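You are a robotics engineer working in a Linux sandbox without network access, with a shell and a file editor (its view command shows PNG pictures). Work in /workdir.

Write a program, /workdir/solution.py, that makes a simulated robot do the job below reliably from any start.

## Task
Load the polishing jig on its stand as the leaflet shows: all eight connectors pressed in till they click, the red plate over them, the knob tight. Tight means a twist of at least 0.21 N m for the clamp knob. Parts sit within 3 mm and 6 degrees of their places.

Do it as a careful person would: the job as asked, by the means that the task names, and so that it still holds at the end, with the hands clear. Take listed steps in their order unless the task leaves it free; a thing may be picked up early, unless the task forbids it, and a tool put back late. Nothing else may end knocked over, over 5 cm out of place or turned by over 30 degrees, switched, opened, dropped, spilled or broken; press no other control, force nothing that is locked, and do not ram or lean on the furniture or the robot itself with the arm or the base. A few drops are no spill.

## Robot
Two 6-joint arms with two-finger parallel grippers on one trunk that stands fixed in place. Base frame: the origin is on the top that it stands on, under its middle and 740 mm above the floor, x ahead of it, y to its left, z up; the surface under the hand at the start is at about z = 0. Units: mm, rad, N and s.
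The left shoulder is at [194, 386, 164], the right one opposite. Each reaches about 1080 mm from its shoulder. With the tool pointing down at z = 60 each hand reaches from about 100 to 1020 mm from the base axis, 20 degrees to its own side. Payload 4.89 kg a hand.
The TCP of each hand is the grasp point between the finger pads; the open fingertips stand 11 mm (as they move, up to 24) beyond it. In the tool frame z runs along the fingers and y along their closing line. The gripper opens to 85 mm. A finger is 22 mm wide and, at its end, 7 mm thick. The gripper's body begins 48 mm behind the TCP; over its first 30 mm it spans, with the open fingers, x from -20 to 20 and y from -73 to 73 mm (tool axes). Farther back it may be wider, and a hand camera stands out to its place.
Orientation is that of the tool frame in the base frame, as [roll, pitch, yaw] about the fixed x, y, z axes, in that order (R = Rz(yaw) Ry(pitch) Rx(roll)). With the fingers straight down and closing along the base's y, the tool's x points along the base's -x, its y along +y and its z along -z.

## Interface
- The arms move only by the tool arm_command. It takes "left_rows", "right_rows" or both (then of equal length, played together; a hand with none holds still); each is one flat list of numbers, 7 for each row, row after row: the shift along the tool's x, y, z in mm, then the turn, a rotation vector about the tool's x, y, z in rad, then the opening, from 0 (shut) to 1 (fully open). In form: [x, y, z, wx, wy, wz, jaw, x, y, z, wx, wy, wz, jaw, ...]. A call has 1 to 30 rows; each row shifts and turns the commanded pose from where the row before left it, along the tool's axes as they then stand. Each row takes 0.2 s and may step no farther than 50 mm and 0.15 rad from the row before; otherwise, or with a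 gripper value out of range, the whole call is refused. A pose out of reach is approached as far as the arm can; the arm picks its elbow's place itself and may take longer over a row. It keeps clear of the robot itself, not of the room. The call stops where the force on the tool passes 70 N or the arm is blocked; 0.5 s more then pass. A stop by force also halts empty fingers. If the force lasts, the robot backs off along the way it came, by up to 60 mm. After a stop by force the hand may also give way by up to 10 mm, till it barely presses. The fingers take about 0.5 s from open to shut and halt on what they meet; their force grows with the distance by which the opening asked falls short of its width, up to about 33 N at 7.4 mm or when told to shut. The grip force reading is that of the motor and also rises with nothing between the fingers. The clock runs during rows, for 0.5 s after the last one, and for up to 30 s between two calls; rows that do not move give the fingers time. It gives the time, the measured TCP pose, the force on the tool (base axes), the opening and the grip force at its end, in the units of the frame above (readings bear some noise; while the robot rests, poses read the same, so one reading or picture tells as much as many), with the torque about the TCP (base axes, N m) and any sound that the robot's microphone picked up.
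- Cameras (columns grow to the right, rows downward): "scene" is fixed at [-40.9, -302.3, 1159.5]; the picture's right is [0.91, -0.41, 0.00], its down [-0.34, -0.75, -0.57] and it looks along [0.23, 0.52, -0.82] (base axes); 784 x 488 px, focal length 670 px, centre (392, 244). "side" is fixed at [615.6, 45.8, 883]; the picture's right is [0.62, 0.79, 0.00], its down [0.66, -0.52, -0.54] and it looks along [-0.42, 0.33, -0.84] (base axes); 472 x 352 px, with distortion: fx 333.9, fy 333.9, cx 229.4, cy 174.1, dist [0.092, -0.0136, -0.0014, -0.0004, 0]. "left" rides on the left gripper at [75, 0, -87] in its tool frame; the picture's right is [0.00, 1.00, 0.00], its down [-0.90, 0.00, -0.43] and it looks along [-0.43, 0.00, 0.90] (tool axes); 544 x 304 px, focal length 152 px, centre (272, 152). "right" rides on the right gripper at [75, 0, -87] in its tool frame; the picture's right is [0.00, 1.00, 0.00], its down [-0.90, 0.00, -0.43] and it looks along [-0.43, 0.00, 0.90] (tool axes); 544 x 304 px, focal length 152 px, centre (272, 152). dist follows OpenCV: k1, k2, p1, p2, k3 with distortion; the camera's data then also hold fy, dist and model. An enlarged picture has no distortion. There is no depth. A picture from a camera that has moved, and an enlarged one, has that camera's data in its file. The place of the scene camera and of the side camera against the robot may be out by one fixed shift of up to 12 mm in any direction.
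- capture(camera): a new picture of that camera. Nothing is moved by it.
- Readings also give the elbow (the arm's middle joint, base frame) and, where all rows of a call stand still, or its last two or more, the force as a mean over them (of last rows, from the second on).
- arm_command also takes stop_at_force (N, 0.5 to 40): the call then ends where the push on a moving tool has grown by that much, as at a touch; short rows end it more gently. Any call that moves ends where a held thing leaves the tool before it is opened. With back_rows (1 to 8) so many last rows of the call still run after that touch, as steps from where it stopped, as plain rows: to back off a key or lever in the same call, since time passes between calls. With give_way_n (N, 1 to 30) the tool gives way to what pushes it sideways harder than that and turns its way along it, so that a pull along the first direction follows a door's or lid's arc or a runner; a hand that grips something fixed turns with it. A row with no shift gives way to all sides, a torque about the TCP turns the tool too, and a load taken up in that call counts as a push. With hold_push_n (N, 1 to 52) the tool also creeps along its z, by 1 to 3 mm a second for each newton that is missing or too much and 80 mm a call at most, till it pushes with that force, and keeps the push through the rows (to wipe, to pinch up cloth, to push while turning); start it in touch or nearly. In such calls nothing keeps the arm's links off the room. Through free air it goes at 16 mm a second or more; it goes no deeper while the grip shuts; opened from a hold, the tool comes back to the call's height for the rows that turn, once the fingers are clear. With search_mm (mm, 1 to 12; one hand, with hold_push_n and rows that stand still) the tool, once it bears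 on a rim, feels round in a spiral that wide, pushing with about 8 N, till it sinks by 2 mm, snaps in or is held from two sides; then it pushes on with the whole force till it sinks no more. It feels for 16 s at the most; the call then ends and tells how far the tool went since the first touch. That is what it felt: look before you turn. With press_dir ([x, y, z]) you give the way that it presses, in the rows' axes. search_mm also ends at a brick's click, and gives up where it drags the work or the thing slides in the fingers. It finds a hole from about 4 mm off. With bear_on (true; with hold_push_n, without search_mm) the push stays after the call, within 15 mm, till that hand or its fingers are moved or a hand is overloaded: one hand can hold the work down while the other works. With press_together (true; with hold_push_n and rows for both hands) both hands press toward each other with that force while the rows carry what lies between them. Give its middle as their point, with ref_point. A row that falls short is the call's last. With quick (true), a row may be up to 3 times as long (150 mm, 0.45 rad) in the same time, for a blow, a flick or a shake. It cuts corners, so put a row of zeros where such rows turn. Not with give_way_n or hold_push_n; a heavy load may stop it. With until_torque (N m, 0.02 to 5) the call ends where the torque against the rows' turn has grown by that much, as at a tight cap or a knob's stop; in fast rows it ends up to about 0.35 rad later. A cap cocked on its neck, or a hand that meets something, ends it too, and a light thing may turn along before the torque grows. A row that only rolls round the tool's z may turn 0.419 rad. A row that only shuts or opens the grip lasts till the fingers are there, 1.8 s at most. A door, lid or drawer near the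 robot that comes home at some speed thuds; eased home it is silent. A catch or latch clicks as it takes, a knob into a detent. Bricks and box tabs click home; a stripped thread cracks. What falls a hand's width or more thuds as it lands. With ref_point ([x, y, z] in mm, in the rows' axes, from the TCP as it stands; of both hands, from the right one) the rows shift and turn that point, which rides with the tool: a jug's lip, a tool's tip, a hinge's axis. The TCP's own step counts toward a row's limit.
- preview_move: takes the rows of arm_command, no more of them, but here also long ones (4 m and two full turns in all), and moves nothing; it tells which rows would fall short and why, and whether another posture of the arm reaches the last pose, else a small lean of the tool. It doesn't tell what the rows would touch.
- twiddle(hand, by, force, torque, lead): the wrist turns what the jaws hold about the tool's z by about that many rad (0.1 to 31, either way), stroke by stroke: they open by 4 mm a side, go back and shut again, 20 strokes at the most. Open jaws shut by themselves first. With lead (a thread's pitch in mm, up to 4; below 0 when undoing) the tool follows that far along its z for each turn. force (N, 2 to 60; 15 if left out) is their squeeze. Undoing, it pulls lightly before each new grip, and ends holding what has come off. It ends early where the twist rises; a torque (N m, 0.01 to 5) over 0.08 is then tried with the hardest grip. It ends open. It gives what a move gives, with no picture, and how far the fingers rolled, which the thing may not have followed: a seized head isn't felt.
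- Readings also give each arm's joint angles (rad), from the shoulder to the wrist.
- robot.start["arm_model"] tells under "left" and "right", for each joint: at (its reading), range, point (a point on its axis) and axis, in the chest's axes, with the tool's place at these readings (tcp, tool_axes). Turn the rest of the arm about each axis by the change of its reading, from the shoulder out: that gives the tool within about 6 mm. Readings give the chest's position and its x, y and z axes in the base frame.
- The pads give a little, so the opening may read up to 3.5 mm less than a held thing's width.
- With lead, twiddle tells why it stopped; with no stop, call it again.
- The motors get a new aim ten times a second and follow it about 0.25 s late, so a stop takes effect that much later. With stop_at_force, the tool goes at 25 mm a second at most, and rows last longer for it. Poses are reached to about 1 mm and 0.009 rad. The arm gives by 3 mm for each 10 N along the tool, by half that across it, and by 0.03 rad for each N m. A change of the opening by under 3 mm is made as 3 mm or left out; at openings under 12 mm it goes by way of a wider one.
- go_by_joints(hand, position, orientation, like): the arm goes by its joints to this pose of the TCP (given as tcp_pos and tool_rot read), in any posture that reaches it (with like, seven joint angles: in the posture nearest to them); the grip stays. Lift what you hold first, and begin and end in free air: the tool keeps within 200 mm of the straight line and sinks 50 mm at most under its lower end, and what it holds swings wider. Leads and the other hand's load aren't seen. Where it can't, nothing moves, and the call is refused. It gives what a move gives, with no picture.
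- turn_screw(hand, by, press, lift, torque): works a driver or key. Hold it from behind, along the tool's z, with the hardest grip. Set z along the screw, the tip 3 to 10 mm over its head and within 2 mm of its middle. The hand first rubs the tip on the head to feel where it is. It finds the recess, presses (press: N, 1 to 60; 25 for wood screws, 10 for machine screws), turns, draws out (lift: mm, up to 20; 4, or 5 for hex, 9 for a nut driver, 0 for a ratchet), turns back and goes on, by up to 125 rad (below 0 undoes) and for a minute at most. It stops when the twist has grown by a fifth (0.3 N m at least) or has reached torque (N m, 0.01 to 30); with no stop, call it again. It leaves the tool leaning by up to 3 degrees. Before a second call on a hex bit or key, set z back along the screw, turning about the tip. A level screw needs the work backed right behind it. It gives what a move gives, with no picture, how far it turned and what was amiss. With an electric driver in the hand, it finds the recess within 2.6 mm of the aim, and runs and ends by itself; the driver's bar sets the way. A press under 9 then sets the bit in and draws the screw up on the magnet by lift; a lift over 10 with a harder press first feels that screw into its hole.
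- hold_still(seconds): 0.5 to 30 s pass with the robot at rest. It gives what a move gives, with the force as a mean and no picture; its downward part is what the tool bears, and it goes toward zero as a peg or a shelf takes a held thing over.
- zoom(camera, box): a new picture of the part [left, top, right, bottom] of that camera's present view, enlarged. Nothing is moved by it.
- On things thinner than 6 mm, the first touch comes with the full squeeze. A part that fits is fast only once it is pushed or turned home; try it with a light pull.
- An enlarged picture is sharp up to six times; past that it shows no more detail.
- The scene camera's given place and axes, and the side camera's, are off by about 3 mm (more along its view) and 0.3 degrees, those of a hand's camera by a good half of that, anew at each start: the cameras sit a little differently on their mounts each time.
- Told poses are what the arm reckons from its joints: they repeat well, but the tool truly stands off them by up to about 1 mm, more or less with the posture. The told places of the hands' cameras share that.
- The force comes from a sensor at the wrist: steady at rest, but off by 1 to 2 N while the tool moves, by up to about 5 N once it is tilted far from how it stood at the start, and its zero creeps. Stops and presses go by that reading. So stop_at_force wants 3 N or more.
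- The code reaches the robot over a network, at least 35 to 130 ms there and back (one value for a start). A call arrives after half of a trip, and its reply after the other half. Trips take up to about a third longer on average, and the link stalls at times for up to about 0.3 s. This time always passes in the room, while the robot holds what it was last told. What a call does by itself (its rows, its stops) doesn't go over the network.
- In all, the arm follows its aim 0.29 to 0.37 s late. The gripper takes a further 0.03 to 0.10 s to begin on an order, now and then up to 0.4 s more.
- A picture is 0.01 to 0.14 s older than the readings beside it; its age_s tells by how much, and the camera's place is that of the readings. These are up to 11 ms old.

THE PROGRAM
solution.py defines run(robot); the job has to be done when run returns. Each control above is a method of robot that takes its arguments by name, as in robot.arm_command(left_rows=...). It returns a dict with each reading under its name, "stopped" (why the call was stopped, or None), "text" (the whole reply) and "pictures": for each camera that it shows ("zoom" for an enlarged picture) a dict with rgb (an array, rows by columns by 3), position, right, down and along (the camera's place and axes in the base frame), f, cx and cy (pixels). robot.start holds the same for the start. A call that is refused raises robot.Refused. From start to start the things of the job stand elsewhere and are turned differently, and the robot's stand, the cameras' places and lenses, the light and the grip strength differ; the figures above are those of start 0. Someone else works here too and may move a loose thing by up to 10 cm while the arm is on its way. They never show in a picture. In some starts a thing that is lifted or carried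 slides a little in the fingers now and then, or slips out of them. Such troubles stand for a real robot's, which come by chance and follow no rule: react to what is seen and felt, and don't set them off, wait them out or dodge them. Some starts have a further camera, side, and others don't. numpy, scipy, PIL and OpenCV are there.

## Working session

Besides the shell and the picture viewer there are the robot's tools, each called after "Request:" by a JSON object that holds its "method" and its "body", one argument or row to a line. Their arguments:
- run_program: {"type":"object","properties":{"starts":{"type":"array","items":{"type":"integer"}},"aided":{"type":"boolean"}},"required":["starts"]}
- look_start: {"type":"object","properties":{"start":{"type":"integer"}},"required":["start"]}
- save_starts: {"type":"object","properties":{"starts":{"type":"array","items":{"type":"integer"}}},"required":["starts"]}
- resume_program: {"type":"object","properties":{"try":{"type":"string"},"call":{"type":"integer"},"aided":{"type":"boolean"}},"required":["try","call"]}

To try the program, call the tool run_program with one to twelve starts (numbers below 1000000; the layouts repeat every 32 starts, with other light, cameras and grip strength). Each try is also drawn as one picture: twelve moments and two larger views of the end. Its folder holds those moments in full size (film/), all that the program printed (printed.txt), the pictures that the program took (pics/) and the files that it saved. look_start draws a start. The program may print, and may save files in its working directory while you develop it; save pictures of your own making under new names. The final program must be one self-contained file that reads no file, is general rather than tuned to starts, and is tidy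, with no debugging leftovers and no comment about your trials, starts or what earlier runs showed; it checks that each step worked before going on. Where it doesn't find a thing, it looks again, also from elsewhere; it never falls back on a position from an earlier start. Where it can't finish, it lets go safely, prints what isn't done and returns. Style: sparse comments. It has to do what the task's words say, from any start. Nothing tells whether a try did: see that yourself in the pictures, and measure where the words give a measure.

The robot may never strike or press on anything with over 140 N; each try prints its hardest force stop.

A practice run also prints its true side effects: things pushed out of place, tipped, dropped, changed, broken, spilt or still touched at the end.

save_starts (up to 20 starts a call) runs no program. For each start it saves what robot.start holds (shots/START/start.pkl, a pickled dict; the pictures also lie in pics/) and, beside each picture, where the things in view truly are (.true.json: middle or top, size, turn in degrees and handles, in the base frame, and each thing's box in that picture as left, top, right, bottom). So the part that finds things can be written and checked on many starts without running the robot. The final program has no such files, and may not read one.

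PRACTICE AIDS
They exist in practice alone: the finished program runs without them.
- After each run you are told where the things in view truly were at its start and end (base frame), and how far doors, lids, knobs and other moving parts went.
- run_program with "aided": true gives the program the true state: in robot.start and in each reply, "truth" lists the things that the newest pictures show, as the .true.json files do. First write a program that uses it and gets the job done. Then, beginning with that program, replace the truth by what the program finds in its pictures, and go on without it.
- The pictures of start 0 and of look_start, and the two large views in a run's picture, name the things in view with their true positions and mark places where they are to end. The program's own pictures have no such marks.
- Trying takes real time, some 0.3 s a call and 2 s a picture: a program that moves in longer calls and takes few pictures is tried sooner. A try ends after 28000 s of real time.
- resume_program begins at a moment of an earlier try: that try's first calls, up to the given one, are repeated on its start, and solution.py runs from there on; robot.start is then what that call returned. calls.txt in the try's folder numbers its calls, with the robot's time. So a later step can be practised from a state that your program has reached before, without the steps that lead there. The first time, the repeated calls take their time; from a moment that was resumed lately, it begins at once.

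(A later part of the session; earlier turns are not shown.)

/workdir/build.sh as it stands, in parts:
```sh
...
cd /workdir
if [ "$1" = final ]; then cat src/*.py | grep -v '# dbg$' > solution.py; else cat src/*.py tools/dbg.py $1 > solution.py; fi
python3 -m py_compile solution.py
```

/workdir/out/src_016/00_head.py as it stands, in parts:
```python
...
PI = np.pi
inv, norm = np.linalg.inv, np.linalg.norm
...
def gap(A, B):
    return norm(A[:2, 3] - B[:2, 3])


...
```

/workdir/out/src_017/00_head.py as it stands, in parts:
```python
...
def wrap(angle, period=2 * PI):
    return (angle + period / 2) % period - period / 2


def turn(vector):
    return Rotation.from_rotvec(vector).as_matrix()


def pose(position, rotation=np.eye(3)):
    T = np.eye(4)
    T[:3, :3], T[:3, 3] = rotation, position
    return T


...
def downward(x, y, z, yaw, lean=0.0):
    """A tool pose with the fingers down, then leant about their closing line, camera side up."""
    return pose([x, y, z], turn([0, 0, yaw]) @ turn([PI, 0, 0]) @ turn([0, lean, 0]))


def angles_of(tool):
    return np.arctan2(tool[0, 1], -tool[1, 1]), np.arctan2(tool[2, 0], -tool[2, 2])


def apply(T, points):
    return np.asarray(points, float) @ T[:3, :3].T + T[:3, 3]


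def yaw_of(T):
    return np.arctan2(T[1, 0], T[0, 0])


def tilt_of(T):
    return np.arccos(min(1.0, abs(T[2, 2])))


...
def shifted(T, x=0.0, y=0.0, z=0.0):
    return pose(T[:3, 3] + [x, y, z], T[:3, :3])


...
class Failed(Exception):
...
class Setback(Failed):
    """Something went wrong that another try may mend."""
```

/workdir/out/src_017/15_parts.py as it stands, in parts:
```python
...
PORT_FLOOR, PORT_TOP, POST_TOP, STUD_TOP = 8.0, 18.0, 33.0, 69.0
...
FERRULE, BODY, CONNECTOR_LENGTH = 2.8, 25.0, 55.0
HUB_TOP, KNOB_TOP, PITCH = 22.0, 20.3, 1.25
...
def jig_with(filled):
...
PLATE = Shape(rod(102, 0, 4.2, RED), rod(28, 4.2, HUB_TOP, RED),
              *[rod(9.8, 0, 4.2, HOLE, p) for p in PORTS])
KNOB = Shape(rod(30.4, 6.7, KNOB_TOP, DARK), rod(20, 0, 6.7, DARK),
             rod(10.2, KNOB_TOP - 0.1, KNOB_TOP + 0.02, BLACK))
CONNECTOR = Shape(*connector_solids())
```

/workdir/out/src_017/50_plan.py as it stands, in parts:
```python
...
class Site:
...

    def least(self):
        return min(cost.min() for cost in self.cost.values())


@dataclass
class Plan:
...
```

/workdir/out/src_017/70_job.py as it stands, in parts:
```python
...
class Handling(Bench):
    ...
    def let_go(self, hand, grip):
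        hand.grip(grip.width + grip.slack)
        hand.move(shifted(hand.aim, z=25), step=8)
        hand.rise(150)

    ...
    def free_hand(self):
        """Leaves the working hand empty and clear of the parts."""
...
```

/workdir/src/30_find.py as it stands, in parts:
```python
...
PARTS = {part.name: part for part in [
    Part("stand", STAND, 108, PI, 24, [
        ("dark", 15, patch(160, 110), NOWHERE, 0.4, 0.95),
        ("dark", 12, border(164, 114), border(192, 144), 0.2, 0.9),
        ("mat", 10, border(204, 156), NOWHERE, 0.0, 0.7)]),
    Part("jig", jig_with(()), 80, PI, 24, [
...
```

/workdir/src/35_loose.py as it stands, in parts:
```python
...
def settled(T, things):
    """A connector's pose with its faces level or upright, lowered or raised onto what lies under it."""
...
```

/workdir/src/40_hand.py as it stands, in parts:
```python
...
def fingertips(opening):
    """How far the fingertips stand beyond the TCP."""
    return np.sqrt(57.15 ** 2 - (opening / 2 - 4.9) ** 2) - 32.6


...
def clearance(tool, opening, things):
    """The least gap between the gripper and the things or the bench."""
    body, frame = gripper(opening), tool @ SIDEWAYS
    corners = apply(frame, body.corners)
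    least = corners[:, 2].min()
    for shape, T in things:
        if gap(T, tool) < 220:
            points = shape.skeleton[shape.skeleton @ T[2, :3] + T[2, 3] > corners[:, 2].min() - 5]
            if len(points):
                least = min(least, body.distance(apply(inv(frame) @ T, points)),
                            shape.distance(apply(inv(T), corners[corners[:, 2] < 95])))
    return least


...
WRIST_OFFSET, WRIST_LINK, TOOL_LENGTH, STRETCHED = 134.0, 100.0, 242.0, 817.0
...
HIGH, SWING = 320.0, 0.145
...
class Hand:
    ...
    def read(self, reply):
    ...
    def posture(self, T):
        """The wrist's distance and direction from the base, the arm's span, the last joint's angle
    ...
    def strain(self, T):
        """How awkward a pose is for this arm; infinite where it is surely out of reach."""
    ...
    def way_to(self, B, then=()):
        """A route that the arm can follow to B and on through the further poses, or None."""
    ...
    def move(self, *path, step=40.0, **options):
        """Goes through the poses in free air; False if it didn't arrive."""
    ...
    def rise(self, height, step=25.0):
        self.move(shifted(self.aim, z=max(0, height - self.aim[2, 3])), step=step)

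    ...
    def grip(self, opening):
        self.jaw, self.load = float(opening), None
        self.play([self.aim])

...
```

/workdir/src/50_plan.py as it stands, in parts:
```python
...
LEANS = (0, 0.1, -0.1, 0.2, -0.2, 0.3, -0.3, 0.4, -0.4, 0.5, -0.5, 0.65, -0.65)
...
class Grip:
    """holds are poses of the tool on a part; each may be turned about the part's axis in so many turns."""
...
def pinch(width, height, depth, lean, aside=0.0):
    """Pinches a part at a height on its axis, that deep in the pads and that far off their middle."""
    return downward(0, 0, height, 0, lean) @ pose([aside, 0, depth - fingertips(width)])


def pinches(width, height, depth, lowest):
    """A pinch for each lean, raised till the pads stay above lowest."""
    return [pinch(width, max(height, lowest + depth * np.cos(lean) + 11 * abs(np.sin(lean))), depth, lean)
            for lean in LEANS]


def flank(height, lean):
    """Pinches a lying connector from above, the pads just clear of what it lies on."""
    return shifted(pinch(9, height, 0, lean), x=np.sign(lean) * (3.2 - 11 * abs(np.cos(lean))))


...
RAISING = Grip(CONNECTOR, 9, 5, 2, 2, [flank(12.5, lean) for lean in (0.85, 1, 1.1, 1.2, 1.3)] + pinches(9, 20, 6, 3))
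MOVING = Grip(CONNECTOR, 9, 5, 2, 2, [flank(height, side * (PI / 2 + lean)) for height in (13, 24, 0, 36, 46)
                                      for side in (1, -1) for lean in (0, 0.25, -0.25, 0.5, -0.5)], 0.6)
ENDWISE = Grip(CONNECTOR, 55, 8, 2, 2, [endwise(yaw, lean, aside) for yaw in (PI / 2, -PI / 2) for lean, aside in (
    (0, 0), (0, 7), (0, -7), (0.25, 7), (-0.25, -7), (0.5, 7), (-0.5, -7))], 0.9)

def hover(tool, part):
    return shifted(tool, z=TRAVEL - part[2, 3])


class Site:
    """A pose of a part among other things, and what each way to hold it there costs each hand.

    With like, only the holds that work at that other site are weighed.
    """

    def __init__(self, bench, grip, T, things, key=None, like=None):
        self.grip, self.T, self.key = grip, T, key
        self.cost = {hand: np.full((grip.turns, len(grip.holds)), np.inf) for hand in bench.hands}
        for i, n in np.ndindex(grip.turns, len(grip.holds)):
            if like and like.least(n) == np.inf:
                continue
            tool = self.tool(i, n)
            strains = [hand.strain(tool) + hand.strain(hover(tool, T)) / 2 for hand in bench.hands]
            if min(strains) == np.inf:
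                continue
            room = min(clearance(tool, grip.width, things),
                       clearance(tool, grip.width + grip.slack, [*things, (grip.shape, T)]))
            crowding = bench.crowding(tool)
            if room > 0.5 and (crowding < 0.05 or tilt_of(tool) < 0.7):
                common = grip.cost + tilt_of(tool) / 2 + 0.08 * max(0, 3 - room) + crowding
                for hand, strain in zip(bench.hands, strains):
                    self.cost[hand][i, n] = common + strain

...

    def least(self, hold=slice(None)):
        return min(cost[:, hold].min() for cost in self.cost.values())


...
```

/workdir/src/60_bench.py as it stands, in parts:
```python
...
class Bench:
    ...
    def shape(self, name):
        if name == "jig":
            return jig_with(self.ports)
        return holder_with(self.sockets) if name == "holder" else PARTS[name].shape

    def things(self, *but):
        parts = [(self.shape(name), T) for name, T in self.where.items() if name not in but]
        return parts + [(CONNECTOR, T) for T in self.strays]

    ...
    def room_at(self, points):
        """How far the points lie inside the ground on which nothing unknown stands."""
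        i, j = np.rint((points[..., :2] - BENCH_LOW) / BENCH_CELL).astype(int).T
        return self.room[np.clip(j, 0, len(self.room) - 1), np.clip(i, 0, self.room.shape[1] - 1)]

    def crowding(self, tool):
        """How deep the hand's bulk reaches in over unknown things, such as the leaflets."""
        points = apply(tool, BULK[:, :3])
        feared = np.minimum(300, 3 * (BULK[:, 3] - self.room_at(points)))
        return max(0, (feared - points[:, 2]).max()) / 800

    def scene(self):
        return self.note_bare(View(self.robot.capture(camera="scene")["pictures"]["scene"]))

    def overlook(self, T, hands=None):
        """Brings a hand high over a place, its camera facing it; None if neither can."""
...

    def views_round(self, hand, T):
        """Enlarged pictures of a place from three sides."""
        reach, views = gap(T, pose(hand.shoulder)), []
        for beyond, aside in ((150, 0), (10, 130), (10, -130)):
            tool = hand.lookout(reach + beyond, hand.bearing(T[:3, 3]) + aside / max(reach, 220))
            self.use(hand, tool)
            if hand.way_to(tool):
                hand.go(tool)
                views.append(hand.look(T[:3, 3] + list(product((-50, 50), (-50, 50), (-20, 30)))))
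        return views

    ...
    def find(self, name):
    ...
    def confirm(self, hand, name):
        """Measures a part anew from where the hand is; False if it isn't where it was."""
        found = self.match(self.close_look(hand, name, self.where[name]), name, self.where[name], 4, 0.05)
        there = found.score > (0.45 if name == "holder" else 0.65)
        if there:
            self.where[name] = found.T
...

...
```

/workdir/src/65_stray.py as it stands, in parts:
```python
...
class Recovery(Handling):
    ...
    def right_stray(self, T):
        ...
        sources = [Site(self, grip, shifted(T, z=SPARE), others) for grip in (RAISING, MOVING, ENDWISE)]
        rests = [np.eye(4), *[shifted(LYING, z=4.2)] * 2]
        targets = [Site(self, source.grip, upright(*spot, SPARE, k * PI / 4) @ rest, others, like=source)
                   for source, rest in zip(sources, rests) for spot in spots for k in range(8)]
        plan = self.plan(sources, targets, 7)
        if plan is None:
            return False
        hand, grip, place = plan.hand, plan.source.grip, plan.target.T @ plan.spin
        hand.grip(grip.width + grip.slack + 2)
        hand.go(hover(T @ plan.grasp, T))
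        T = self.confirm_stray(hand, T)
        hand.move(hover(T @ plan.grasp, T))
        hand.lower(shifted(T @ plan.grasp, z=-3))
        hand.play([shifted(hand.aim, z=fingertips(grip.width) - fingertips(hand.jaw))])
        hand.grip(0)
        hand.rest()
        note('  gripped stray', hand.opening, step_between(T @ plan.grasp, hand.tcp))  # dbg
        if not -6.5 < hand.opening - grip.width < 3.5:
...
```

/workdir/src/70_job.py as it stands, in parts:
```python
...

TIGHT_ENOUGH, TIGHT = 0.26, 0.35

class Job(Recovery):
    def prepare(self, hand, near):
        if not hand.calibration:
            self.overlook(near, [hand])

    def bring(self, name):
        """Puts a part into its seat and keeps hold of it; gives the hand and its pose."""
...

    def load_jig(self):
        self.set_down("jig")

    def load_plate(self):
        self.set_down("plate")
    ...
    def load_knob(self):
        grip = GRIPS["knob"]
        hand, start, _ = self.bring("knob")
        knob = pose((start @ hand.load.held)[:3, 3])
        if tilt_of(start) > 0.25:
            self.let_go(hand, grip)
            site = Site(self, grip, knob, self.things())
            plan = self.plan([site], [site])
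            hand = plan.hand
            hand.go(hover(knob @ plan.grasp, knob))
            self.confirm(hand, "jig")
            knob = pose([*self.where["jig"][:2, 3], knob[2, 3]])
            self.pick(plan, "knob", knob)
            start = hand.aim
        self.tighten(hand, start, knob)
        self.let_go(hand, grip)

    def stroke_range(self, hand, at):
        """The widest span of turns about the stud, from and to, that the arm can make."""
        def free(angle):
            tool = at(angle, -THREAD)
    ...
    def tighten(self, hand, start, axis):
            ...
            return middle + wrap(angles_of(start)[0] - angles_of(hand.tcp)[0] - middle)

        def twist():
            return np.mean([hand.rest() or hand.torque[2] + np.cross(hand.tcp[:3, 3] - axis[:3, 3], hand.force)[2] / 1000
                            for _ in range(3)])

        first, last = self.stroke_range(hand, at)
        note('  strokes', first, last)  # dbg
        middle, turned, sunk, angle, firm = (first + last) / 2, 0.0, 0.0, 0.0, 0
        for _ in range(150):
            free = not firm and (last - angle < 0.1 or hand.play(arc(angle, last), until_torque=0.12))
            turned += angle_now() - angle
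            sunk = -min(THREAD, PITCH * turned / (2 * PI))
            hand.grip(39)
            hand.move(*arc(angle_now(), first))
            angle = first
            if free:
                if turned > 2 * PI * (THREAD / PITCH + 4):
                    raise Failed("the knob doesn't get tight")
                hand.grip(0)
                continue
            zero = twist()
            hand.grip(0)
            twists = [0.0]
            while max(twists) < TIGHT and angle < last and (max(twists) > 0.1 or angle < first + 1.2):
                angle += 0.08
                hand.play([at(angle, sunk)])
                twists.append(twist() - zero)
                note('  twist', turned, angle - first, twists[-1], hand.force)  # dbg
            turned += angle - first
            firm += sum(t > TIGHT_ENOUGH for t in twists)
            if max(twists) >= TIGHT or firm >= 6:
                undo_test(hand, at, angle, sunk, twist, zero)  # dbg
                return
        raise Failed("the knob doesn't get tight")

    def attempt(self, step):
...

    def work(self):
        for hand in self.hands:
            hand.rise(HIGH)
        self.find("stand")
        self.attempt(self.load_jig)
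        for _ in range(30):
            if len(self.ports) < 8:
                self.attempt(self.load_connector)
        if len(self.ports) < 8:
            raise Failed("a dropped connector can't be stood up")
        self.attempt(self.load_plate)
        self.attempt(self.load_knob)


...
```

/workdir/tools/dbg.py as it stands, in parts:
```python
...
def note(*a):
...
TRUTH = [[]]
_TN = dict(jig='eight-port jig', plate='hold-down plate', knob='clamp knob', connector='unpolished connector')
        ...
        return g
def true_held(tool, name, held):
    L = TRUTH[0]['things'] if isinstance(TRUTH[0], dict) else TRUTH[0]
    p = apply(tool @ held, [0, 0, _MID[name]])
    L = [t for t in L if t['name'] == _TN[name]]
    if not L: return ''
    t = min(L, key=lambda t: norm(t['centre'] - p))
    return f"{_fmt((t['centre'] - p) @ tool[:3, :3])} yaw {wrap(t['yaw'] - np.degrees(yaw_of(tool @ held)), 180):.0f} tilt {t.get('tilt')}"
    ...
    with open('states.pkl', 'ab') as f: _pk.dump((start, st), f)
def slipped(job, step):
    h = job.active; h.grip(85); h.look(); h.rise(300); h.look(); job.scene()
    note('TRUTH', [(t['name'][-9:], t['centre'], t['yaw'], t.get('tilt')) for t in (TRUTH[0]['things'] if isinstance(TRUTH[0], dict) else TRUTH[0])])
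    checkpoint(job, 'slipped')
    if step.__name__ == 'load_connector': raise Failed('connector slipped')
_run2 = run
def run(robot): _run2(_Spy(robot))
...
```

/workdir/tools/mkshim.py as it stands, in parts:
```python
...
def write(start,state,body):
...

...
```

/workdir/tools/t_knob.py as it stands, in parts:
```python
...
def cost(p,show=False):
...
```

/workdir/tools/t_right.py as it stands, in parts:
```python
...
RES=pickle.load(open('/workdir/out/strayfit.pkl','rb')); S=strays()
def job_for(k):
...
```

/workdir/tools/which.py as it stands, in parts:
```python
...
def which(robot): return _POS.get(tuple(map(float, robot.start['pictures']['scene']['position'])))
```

```bash
cd /workdir/tools && cat > /tmp/t.py <<'EOF'
import sys; sys.path.insert(0,'/workdir/tools')
from t_right import *
for e in RES:
    if e['k'] not in (4,11): continue
    j=job_for(e['k']); T=shifted(settled(e['T'],j.things()),z=SPARE)
    print(e['k'],{n:(apply(inv(P),apply(T,[0,0,27.5])).round(1),round(np.degrees(wrap(yaw_of(T)-yaw_of(P))))) for n,P in j.where.items()})
    for g in (RAISING,MOVING,ENDWISE):
        rows=[]
        for i,n in np.ndindex(2,len(g.holds)):
            tool=T@g.tool(i,n)
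            if tool[2,2]>-.3: continue
            rs={nm:round(min(clearance(tool,w,[(j.shape(nm),P)]) for w in (g.width,g.width+g.slack)),1) for nm,P in j.where.items()}
            rs['own']=round(clearance(tool,g.width+g.slack,[(CONNECTOR,T)]),1)
            rows.append((min(rs.values()),i,n,round(angles_of(tool)[1],2),min(rs,key=rs.get),[round(h.strain(tool),1) for h in j.hands]))
        print(*sorted(rows)[::-1][:5],sep='\n'); print()
EOF
OMP_NUM_THREADS=1 python3 /tmp/t.py | sed 's/np.float64//g'
```

```text
4 {'stand': (array([-233.9,   32.1,   22.6]), -8), 'jig': (array([-234. ,   32.8,   -0. ]), -9), 'holder': (array([-17.1,   3.8,  22.1]), 0), 'plate': (array([-174.5, -121.7,   22.7]), 82), 'knob': (array([ -24.5, -123.7,   22.7]), 82)}
((-4.3), 0, 1, (-0.61), 'holder', [(9.1), (1.1)])
((-5.2), 0, 0, (-0.76), 'holder', [inf, (0.9)])
((-6.2), 0, 2, (-0.51), 'holder', [(8.9), (1.0)])
((-7.1), 0, 4, (-0.31), 'holder', [(7.9), (0.8)])
((-7.2), 1, 17, (0.96), 'holder', [inf, (1.8)])

((-3.7), 1, 28, (-0.46), 'holder', [(0.7), (0.0)])
((-3.7), 0, 23, (0.46), 'holder', [(0.8), (0.0)])
((-3.8), 1, 49, (0.54), 'holder', [inf, (1.8)])
((-3.8), 1, 27, (0.29), 'holder', [(7.4), (0.8)])
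((-3.8), 0, 44, (-0.54), 'holder', [inf, (1.0)])

((0.1), 0, 9, (-0.0), 'holder', [(5.6), (0.5)])
((0.1), 0, 1, (-0.0), 'holder', [(5.6), inf])
((-0.0), 0, 7, (-0.0), 'holder', [(6.0), (0.6)])
((-0.0), 0, 0, (-0.0), 'holder', [(6.0), inf])
((-2.9), 0, 10, (0.25), 'holder', [(3.0), (0.0)])

11 {'stand': (array([-99.2,  26.8,   6.7]), 102), 'jig': (array([-98.8,  27.2, -16.3]), 101), 'holder': (array([ 93.4, -66.2,   6.2]), 124), 'plate': (array([ -69.2, -274.7,    6.7]), -168), 'knob': (array([-24.2,  53.3,   6.7]), -168)}
((-0.8), 0, 0, (-0.73), 'stand', [inf, (0.1)])
((-1.0), 0, 1, (-0.58), 'stand', [inf, (0.5)])
((-1.2), 0, 3, (-0.38), 'stand', [inf, (1.8)])
((-1.2), 0, 2, (-0.48), 'stand', [inf, (1.0)])
((-1.3), 0, 4, (-0.28), 'stand', [inf, (2.7)])

((1.6), 0, 3, (0.49), 'stand', [inf, (12.9)])
((0.8), 1, 6, (-0.24), 'stand', [(3.5), (10.0)])
((0.8), 0, 1, (0.24), 'stand', [inf, (10.0)])
((-0.0), 0, 13, (0.49), 'stand', [inf, (12.5)])
((-0.5), 1, 16, (-0.24), 'stand', [(3.0), (9.4)])

((-0.5), 0, 11, (-0.25), 'stand', [(0.0), (3.2)])
((-0.5), 0, 3, (0.25), 'stand', [(0.0), (3.2)])
((-1.4), 0, 13, (-0.5), 'holder', [(0.0), (1.2)])
((-1.4), 0, 5, (0.5), 'holder', [(0.0), (1.2)])
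((-2.0), 0, 12, (0.5), 'holder', [(2.5), (8.8)])
```

```bash
cd /workdir && python3 - <<'EOF'
def sub(p,a,b,n=1):
    s=open(p).read(); assert s.count(a)>=1,(p,a); open(p,'w').write(s.replace(a,b) if n==0 else s.replace(a,b,n))
p='src/50_plan.py'
s=open(p).read()
a=s.index('def flank('); b=s.index('def hover(')
s=s[:a]+'''def flanks(height, lean):
    """Pinches of a lying connector, the pads just clear of what it lies on."""
    tool = shifted(pinch(9, height, 0, lean), x=np.sign(lean) * (3.2 - 11 * abs(np.cos(lean))))
    return [shifted(tool, y=y) for y in (0, 2, -2)]


def endwise(yaw, lean, aside):
    """Pinches a lying connector by its two ends."""
    height = 11 * abs(np.sin(lean)) - aside * np.sin(lean) - 3.2
    return inv(LYING) @ downward(0, 0, height, yaw, lean) @ pose([aside, 0, -fingertips(CONNECTOR_LENGTH)])


LYING = pose([-CONNECTOR_LENGTH / 2, 0, 0], turn([0, PI / 2, 0]))
OFF_CENTRE = [pinch(9, 23, 6, side * lean, side * 5) for lean in (0.26, 0.3, 0.34) for side in (1, -1)]
GRIPS = dict(jig=Grip(jig_with(()), 18, 10, 24, 2, pinches(18, 27, 7, 11)),
             connector=Grip(CONNECTOR, 9, 5, 4, 2, pinches(9, 23, 6, 12.5) + OFF_CENTRE),
             plate=Grip(PLATE, 28, 10, 24, 8, pinches(28, 16, 8, 7.5)),
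             knob=Grip(KNOB, 30, 10, 24, 24, pinches(30, 14, 8.5, 4)))
ON_BOOT = Grip(CONNECTOR, 0, 0, 8, 8, [pinch(0, CONNECTOR_LENGTH + 3, 0, lean) for lean in LEANS[:9]])
RAISING = Grip(CONNECTOR, 9, 5, 2, 2, pinches(9, 20, 6, 3) + [
    tool for lean in (0.85, 1, 1.1, 1.2, 1.3) for tool in flanks(12.5, lean)])
MOVING = Grip(CONNECTOR, 9, 5, 2, 2, [
    tool for height, side, lean in product((13, 24, 0, 36, 46), (1, -1), (0, 0.25, -0.25, 0.5, -0.5))
    for tool in flanks(height, side * (PI / 2 + lean))], cost=0.6)
ENDWISE = Grip(CONNECTOR, 55, 8, 2, 2, [
    endwise(yaw, lean, aside) for yaw, lean, aside in
    product((PI / 2, -PI / 2), (0, 0.25, -0.25, 0.5, -0.5), (0, 3.5, -3.5, 7, -7))
    if (11 - aside * np.sign(lean)) * abs(lean) < 2.5], cost=0.9)


'''+s[b:]
s=s.replace('''        for i, n in np.ndindex(grip.turns, len(grip.holds)):
            if like and like.least(n) == np.inf:
                continue
''','''        for i, n in product(range(grip.turns), like.best_holds() if like else range(len(grip.holds))):
''').replace('''    def least(self, hold=slice(None)):
        return min(cost[:, hold].min() for cost in self.cost.values())''','''    def least(self):
        return min(cost.min() for cost in self.cost.values())

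    def best_holds(self):
        return {n for cost in self.cost.values() for n in cost.min(0).argsort()[:6] if cost[:, n].min() < 10}''').replace("only the holds that work at that","only the holds that work best at that")
open(p,'w').write(s)
EOF
cd tools; OMP_NUM_THREADS=1 python3 t_right.py
```

```text
0 z err 0.8 standing None 3.3s
1 z err -1.1 MOVE left hold 36 cost 1.81 leans 0.30 -0.25 at [433.18 573.18  30.01] post [322.16   0.72 237.64  -0.07 239.8 ] 2.0s
2 z err -0.8 MOVE left hold 69 cost 1.70 leans 0.49 0.50 at [407.77 547.77  30.32] post [459.13   0.74 392.3   -0.04 242.69] 1.6s
3 z err -0.9 ENDS left hold 9 cost 3.06 leans 0.50 0.50 at [322.4  507.4   26.23] post [359.71   0.81 298.23   0.02 238.61] 1.6s
4 z err 0.2 ENDS right hold 13 cost 2.46 leans -0.00 0.00 at [142.47 -77.53  23.39] post [325.89   0.94 247.56   0.16 265.39] 0.9s
5 z err -0.5 MOVE right hold 135 cost 1.42 leans -0.11 -0.00 at [ 153.08 -146.92   28.05] post [255.61   0.76 188.25  -0.03 270.05] 1.8s
6 z err 0.1 RAISE right hold 22 cost 0.94 leans -0.40 1.20 at [208.67  85.    23.9 ] post [614.17   0.72 569.45   0.31 111.59] 4.0s
7 z err 0.1 RAISE right hold 16 cost 1.05 leans -0.92 1.00 at [461.55 193.45  28.26] post [707.22   0.52 615.35   1.11 159.02] 3.0s
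8 z err -0.5 standing None 1.8s
9 z err 0.2 MOVE left hold 9 cost 2.27 leans 0.48 0.50 at [165.   876.27  30.32] post [566.22   1.62 494.93   0.04 242.69] 2.0s
10 z err -0.5 standing None 1.3s
11 z err -0.8 RAISE right hold 15 cost 1.30 leans -0.73 0.85 at [314.5  172.33  31.2 ] post [805.18   0.92 745.83   0.09 190.92] 2.1s
12 z err 0.2 RAISE left hold 24 cost 1.12 leans -0.39 1.20 at [233.   728.67  23.9 ] post [545.21   1.5  510.52  -0.03 111.59] 2.6s
13 z err -0.5 standing None 2.0s
14 z err -0.9 RAISE right hold 13 cost 1.26 leans -0.73 0.85 at [315.91 170.91  31.2 ] post [804.58   0.91 745.25   0.09 190.92] 3.0s
16 z err 0.3 standing None 1.7s
```

```bash
cd /workdir && python3 - <<'EOF'
def sub(p,a,b,n=1):
    s=open(p).read(); assert s.count(a)>=1,(p,a); open(p,'w').write(s.replace(a,b) if n==0 else s.replace(a,b,n))
p='src/50_plan.py'
sub(p,'''            crowding = bench.crowding(tool)
            if room > 0.5 and (crowding < 0.05 or tilt_of(tool) < 0.7):
                common = grip.cost + tilt_of(tool) / 2 + 0.08 * max(0, 3 - room) + crowding
                for hand, strain in zip(bench.hands, strains):
                    self.cost[hand][i, n] = common + strain''','''            common = grip.cost + tilt_of(tool) / 2 + 0.08 * max(0, 3 - room) + bench.crowding(tool)
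            for hand, strain in zip(bench.hands, strains):
                if room > 0.5 and (tilt_of(tool) < 0.7 or bench.room_to_lean(hand, tool)):
                    self.cost[hand][i, n] = common + strain''')
sub('src/40_hand.py',"if gap(T, tool) < 220:","if gap(T, tool) < 220 + 100 * (tool[2, 2] > -0.7):")
p='src/60_bench.py'
sub(p,'''    def scene(self):''','''    def room_to_lean(self, hand, tool):
        """Whether a far-leant hand has its wrist over open mat."""
        _, azimuth, _, _, height = hand.posture(tool)
        points = apply(tool, [[0, 0, -160], [0, 0, -TOOL_LENGTH], [0, 0, -TOOL_LENGTH]])[:, :2]
        points[2] -= WRIST_LINK * np.array([np.cos(azimuth), np.sin(azimuth)])
        parts = [norm(points - T[:2, 3], axis=1).min() - PARTS[name].radius for name, T in self.where.items()]
        return self.room_at(points).min() > 70 and (height > 170 or min(parts) > 60)

    def scene(self):''')
p='src/70_job.py'
sub(p,"TIGHT_ENOUGH, TIGHT = 0.26, 0.35","# The knob is tight after that many readings over that twist; a weak grip slips before the higher ones.\nTIGHT = {0.35: 1, 0.26: 6, 0.225: 24}")
sub(p,"middle, turned, sunk, angle, firm = (first + last) / 2, 0.0, 0.0, 0.0, 0","middle, turned, sunk, angle, felt = (first + last) / 2, 0.0, 0.0, 0.0, []")
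sub(p,"free = not firm and (last","free = max(felt, default=0) < min(TIGHT) and (last")
sub(p,"while max(twists) < TIGHT and","while max(twists) < max(TIGHT) and")
sub(p,'''            firm += sum(t > TIGHT_ENOUGH for t in twists)
            if max(twists) >= TIGHT or firm >= 6:''','''            felt += twists
            if any(sum(t >= level for t in felt) >= count for level, count in TIGHT.items()):''')
s=open(p).read()
a=s.index('    def work(self):')
s=s[:a]+'''    def load_connectors(self):
        for _ in range(30):
            self.attempt(self.load_connector)
            if len(self.ports) == 8:
                return
        raise Failed("a dropped connector can't be stood up")


def without(keys, key):
    return tuple(k for k in keys if k != key)


def run(robot):
    job = Job(robot)
    steps = [("the jig on its stand", lambda: job.attempt(job.load_jig)),
             ("all eight connectors pressed in", job.load_connectors),
             ("the red plate over them", lambda: job.attempt(job.load_plate)),
             ("the knob tight", lambda: job.attempt(job.load_knob))]
    try:
        for hand in job.hands:
            hand.rise(HIGH)
        while steps:
            steps[0][1]()
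            del steps[0]
        print("The jig is loaded and its knob is tight.")
    except (Failed, robot.Refused) as reason:
        print(f"Stopped, as {reason}. Not done: {', '.join(name for name, _ in steps)}.")
    job.free_hand()
'''
s=s.replace('''    def load_jig(self):
''','''    def load_jig(self):
        if "stand" not in self.where:
            self.find("stand")
''')
s=s.replace('''        self.tighten(hand, start, knob)
        self.let_go(hand, grip)
''','''        self.tighten(hand, start, knob)
        self.let_go(hand, grip)
        self.where["knob"] = self.where["jig"] @ pose([0, 0, POST_TOP + HUB_TOP])
        if not self.confirm(hand, "knob"):
            note('KNOB UNCONFIRMED')  # dbg
''')
open(p,'w').write(s)

p='tools/dbg.py'
s=open(p).read()
a=s.index('def slipped('); b=s.index('_run2 = run')
s=s[:a]+'def slipped(job, step): pass\n'+s[b:]
s=s.replace("""    L = [t for t in L if t['name'] == _TN[name]]
    if not L: return ''""","""    L = [t for t in L if t['name'] == _TN[name]]
    if not L: return ''""").replace("""def true_held(tool, name, held):
""","""def true_held(tool, name, held):
    if not len(TRUTH[0]): return ''
""")
open(p,'w').write(s)
EOF
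cat > exp4.py <<'EOF'


DROPS = {0: {0: (0.5, 1), 5: (0.8, 1)}, 1: {0: (0.15, 1), 6: (0.9, 0)}, 11: {0: (0.1, 0), 4: (0.85, 1)}, 12: {0: (0.25, 1), 7: (0.95, 1)},
         2: {1: (0.0, 0), 4: (1.0, 0)}, 5: {0: (0.6, 1), 8: (0.5, 1)}, 6: {2: (0.4, 1), 6: (0.7, 0)}}
_count = [0]
def sabotage(job, hand, place):
    if hand.load.name != 'connector' or hand.load.grip is not GRIPS['connector']: return
    todo = DROPS.get(which(job.robot), {}).get(_count[0]); _count[0] += 1
    if not todo: return
    share, moving = todo
    path = hand.steps(hand.way_to(hover(place @ inv(hand.load.held), place)), 20, SWING)
    d = np.r_[0, np.cumsum([gap(a, b) for a, b in zip(path, path[1:])])]
    k = max(1, int(np.searchsorted(d, share * d[-1] - 1e-3)))
    if moving:
        rows = np.array(hand.rows(path[1:k + 4], 40, .15)); rows[max(0, k - 1):, 6] = 22 / 85
        for i in range(0, len(rows), 30): hand.read(job.robot.arm_command(**{hand.name + '_rows': rows[i:i + 30].ravel().tolist()}))
        hand.aim = hand.tcp
    else: hand.move(*path[1:k + 1])
    hand.grip(22)
    raise Setback('let go on purpose')
EOF
./build.sh "tools/which.py exp4.py" && cd tools && OMP_NUM_THREADS=1 python3 t_right.py | cut -c1-90; sed -n '/def load_knob/,/def stroke_range/p' ../src/70_job.py
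```

```text
0 z err 0.8 standing None 3.2s
1 z err -1.1 MOVE left hold 36 cost 1.81 leans 0.30 -0.25 at [433.18 573.18  30.01] post [
2 z err -0.8 MOVE left hold 69 cost 1.70 leans 0.49 0.50 at [407.77 547.77  30.32] post [4
3 z err -0.9 ENDS left hold 9 cost 3.06 leans 0.50 0.50 at [322.4  507.4   26.23] post [35
4 z err 0.2 ENDS right hold 13 cost 2.46 leans -0.00 0.00 at [142.47 -77.53  23.39] post [
5 z err -0.5 MOVE right hold 135 cost 1.42 leans -0.11 -0.00 at [ 153.08 -146.92   28.05] 
6 z err 0.1 RAISE right hold 22 cost 0.94 leans -0.40 1.20 at [321.73 121.73  23.9 ] post 
7 z err 0.1 RAISE left hold 19 cost 1.06 leans -0.82 1.10 at [468.67 210.    26.14] post [
8 z err -0.5 standing None 1.8s
9 z err 0.2 MOVE left hold 9 cost 2.27 leans 0.48 0.50 at [165.   876.27  30.32] post [566
10 z err -0.5 standing None 1.3s
11 z err -0.8 RAISE right hold 15 cost 1.30 leans -0.73 0.85 at [314.5  172.33  31.2 ] pos
12 z err 0.2 RAISE left hold 24 cost 1.12 leans -0.39 1.20 at [233.   728.67  23.9 ] post 
13 z err -0.5 standing None 2.1s
14 z err -0.9 RAISE right hold 13 cost 1.26 leans -0.73 0.85 at [315.91 170.91  31.2 ] pos
16 z err 0.3 standing None 1.7s
    def load_knob(self):
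        grip = GRIPS["knob"]
        hand, start, _ = self.bring("knob")
        knob = pose((start @ hand.load.held)[:3, 3])
        if tilt_of(start) > 0.25:
            self.let_go(hand, grip)
            site = Site(self, grip, knob, self.things())
            plan = self.plan([site], [site])
            hand = plan.hand
            hand.go(hover(knob @ plan.grasp, knob))
            self.confirm(hand, "jig")
            knob = pose([*self.where["jig"][:2, 3], knob[2, 3]])
            self.pick(plan, "knob", knob)
            start = hand.aim
        self.tighten(hand, start, knob)
        self.let_go(hand, grip)
        self.where["knob"] = self.where["jig"] @ pose([0, 0, POST_TOP + HUB_TOP])
        if not self.confirm(hand, "knob"):
            note('KNOB UNCONFIRMED')  # dbg

    def stroke_range(self, hand, at):
```

```bash
cd /workdir && python3 - <<'EOF'
def sub(p,a,b,n=1):
    s=open(p).read(); assert s.count(a)>=1,(p,a); open(p,'w').write(s.replace(a,b) if n==0 else s.replace(a,b,n))
t='''    def prepare(self, hand, near):
        if not hand.calibration:
            self.overlook(near, [hand])

'''
sub('src/70_job.py',t,'')
sub('src/60_bench.py','    def views_round(',t+'    def views_round(')
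sub('src/65_stray.py','        hand.grip(grip.width + grip.slack + 2)\n        hand.go','        self.prepare(hand, T)\n        hand.grip(grip.width + grip.slack + 2)\n        hand.go')
EOF
./build.sh "tools/which.py exp4.py" && python3 -m pyflakes solution.py 2>/dev/null | head
```

```text
(no output)
```

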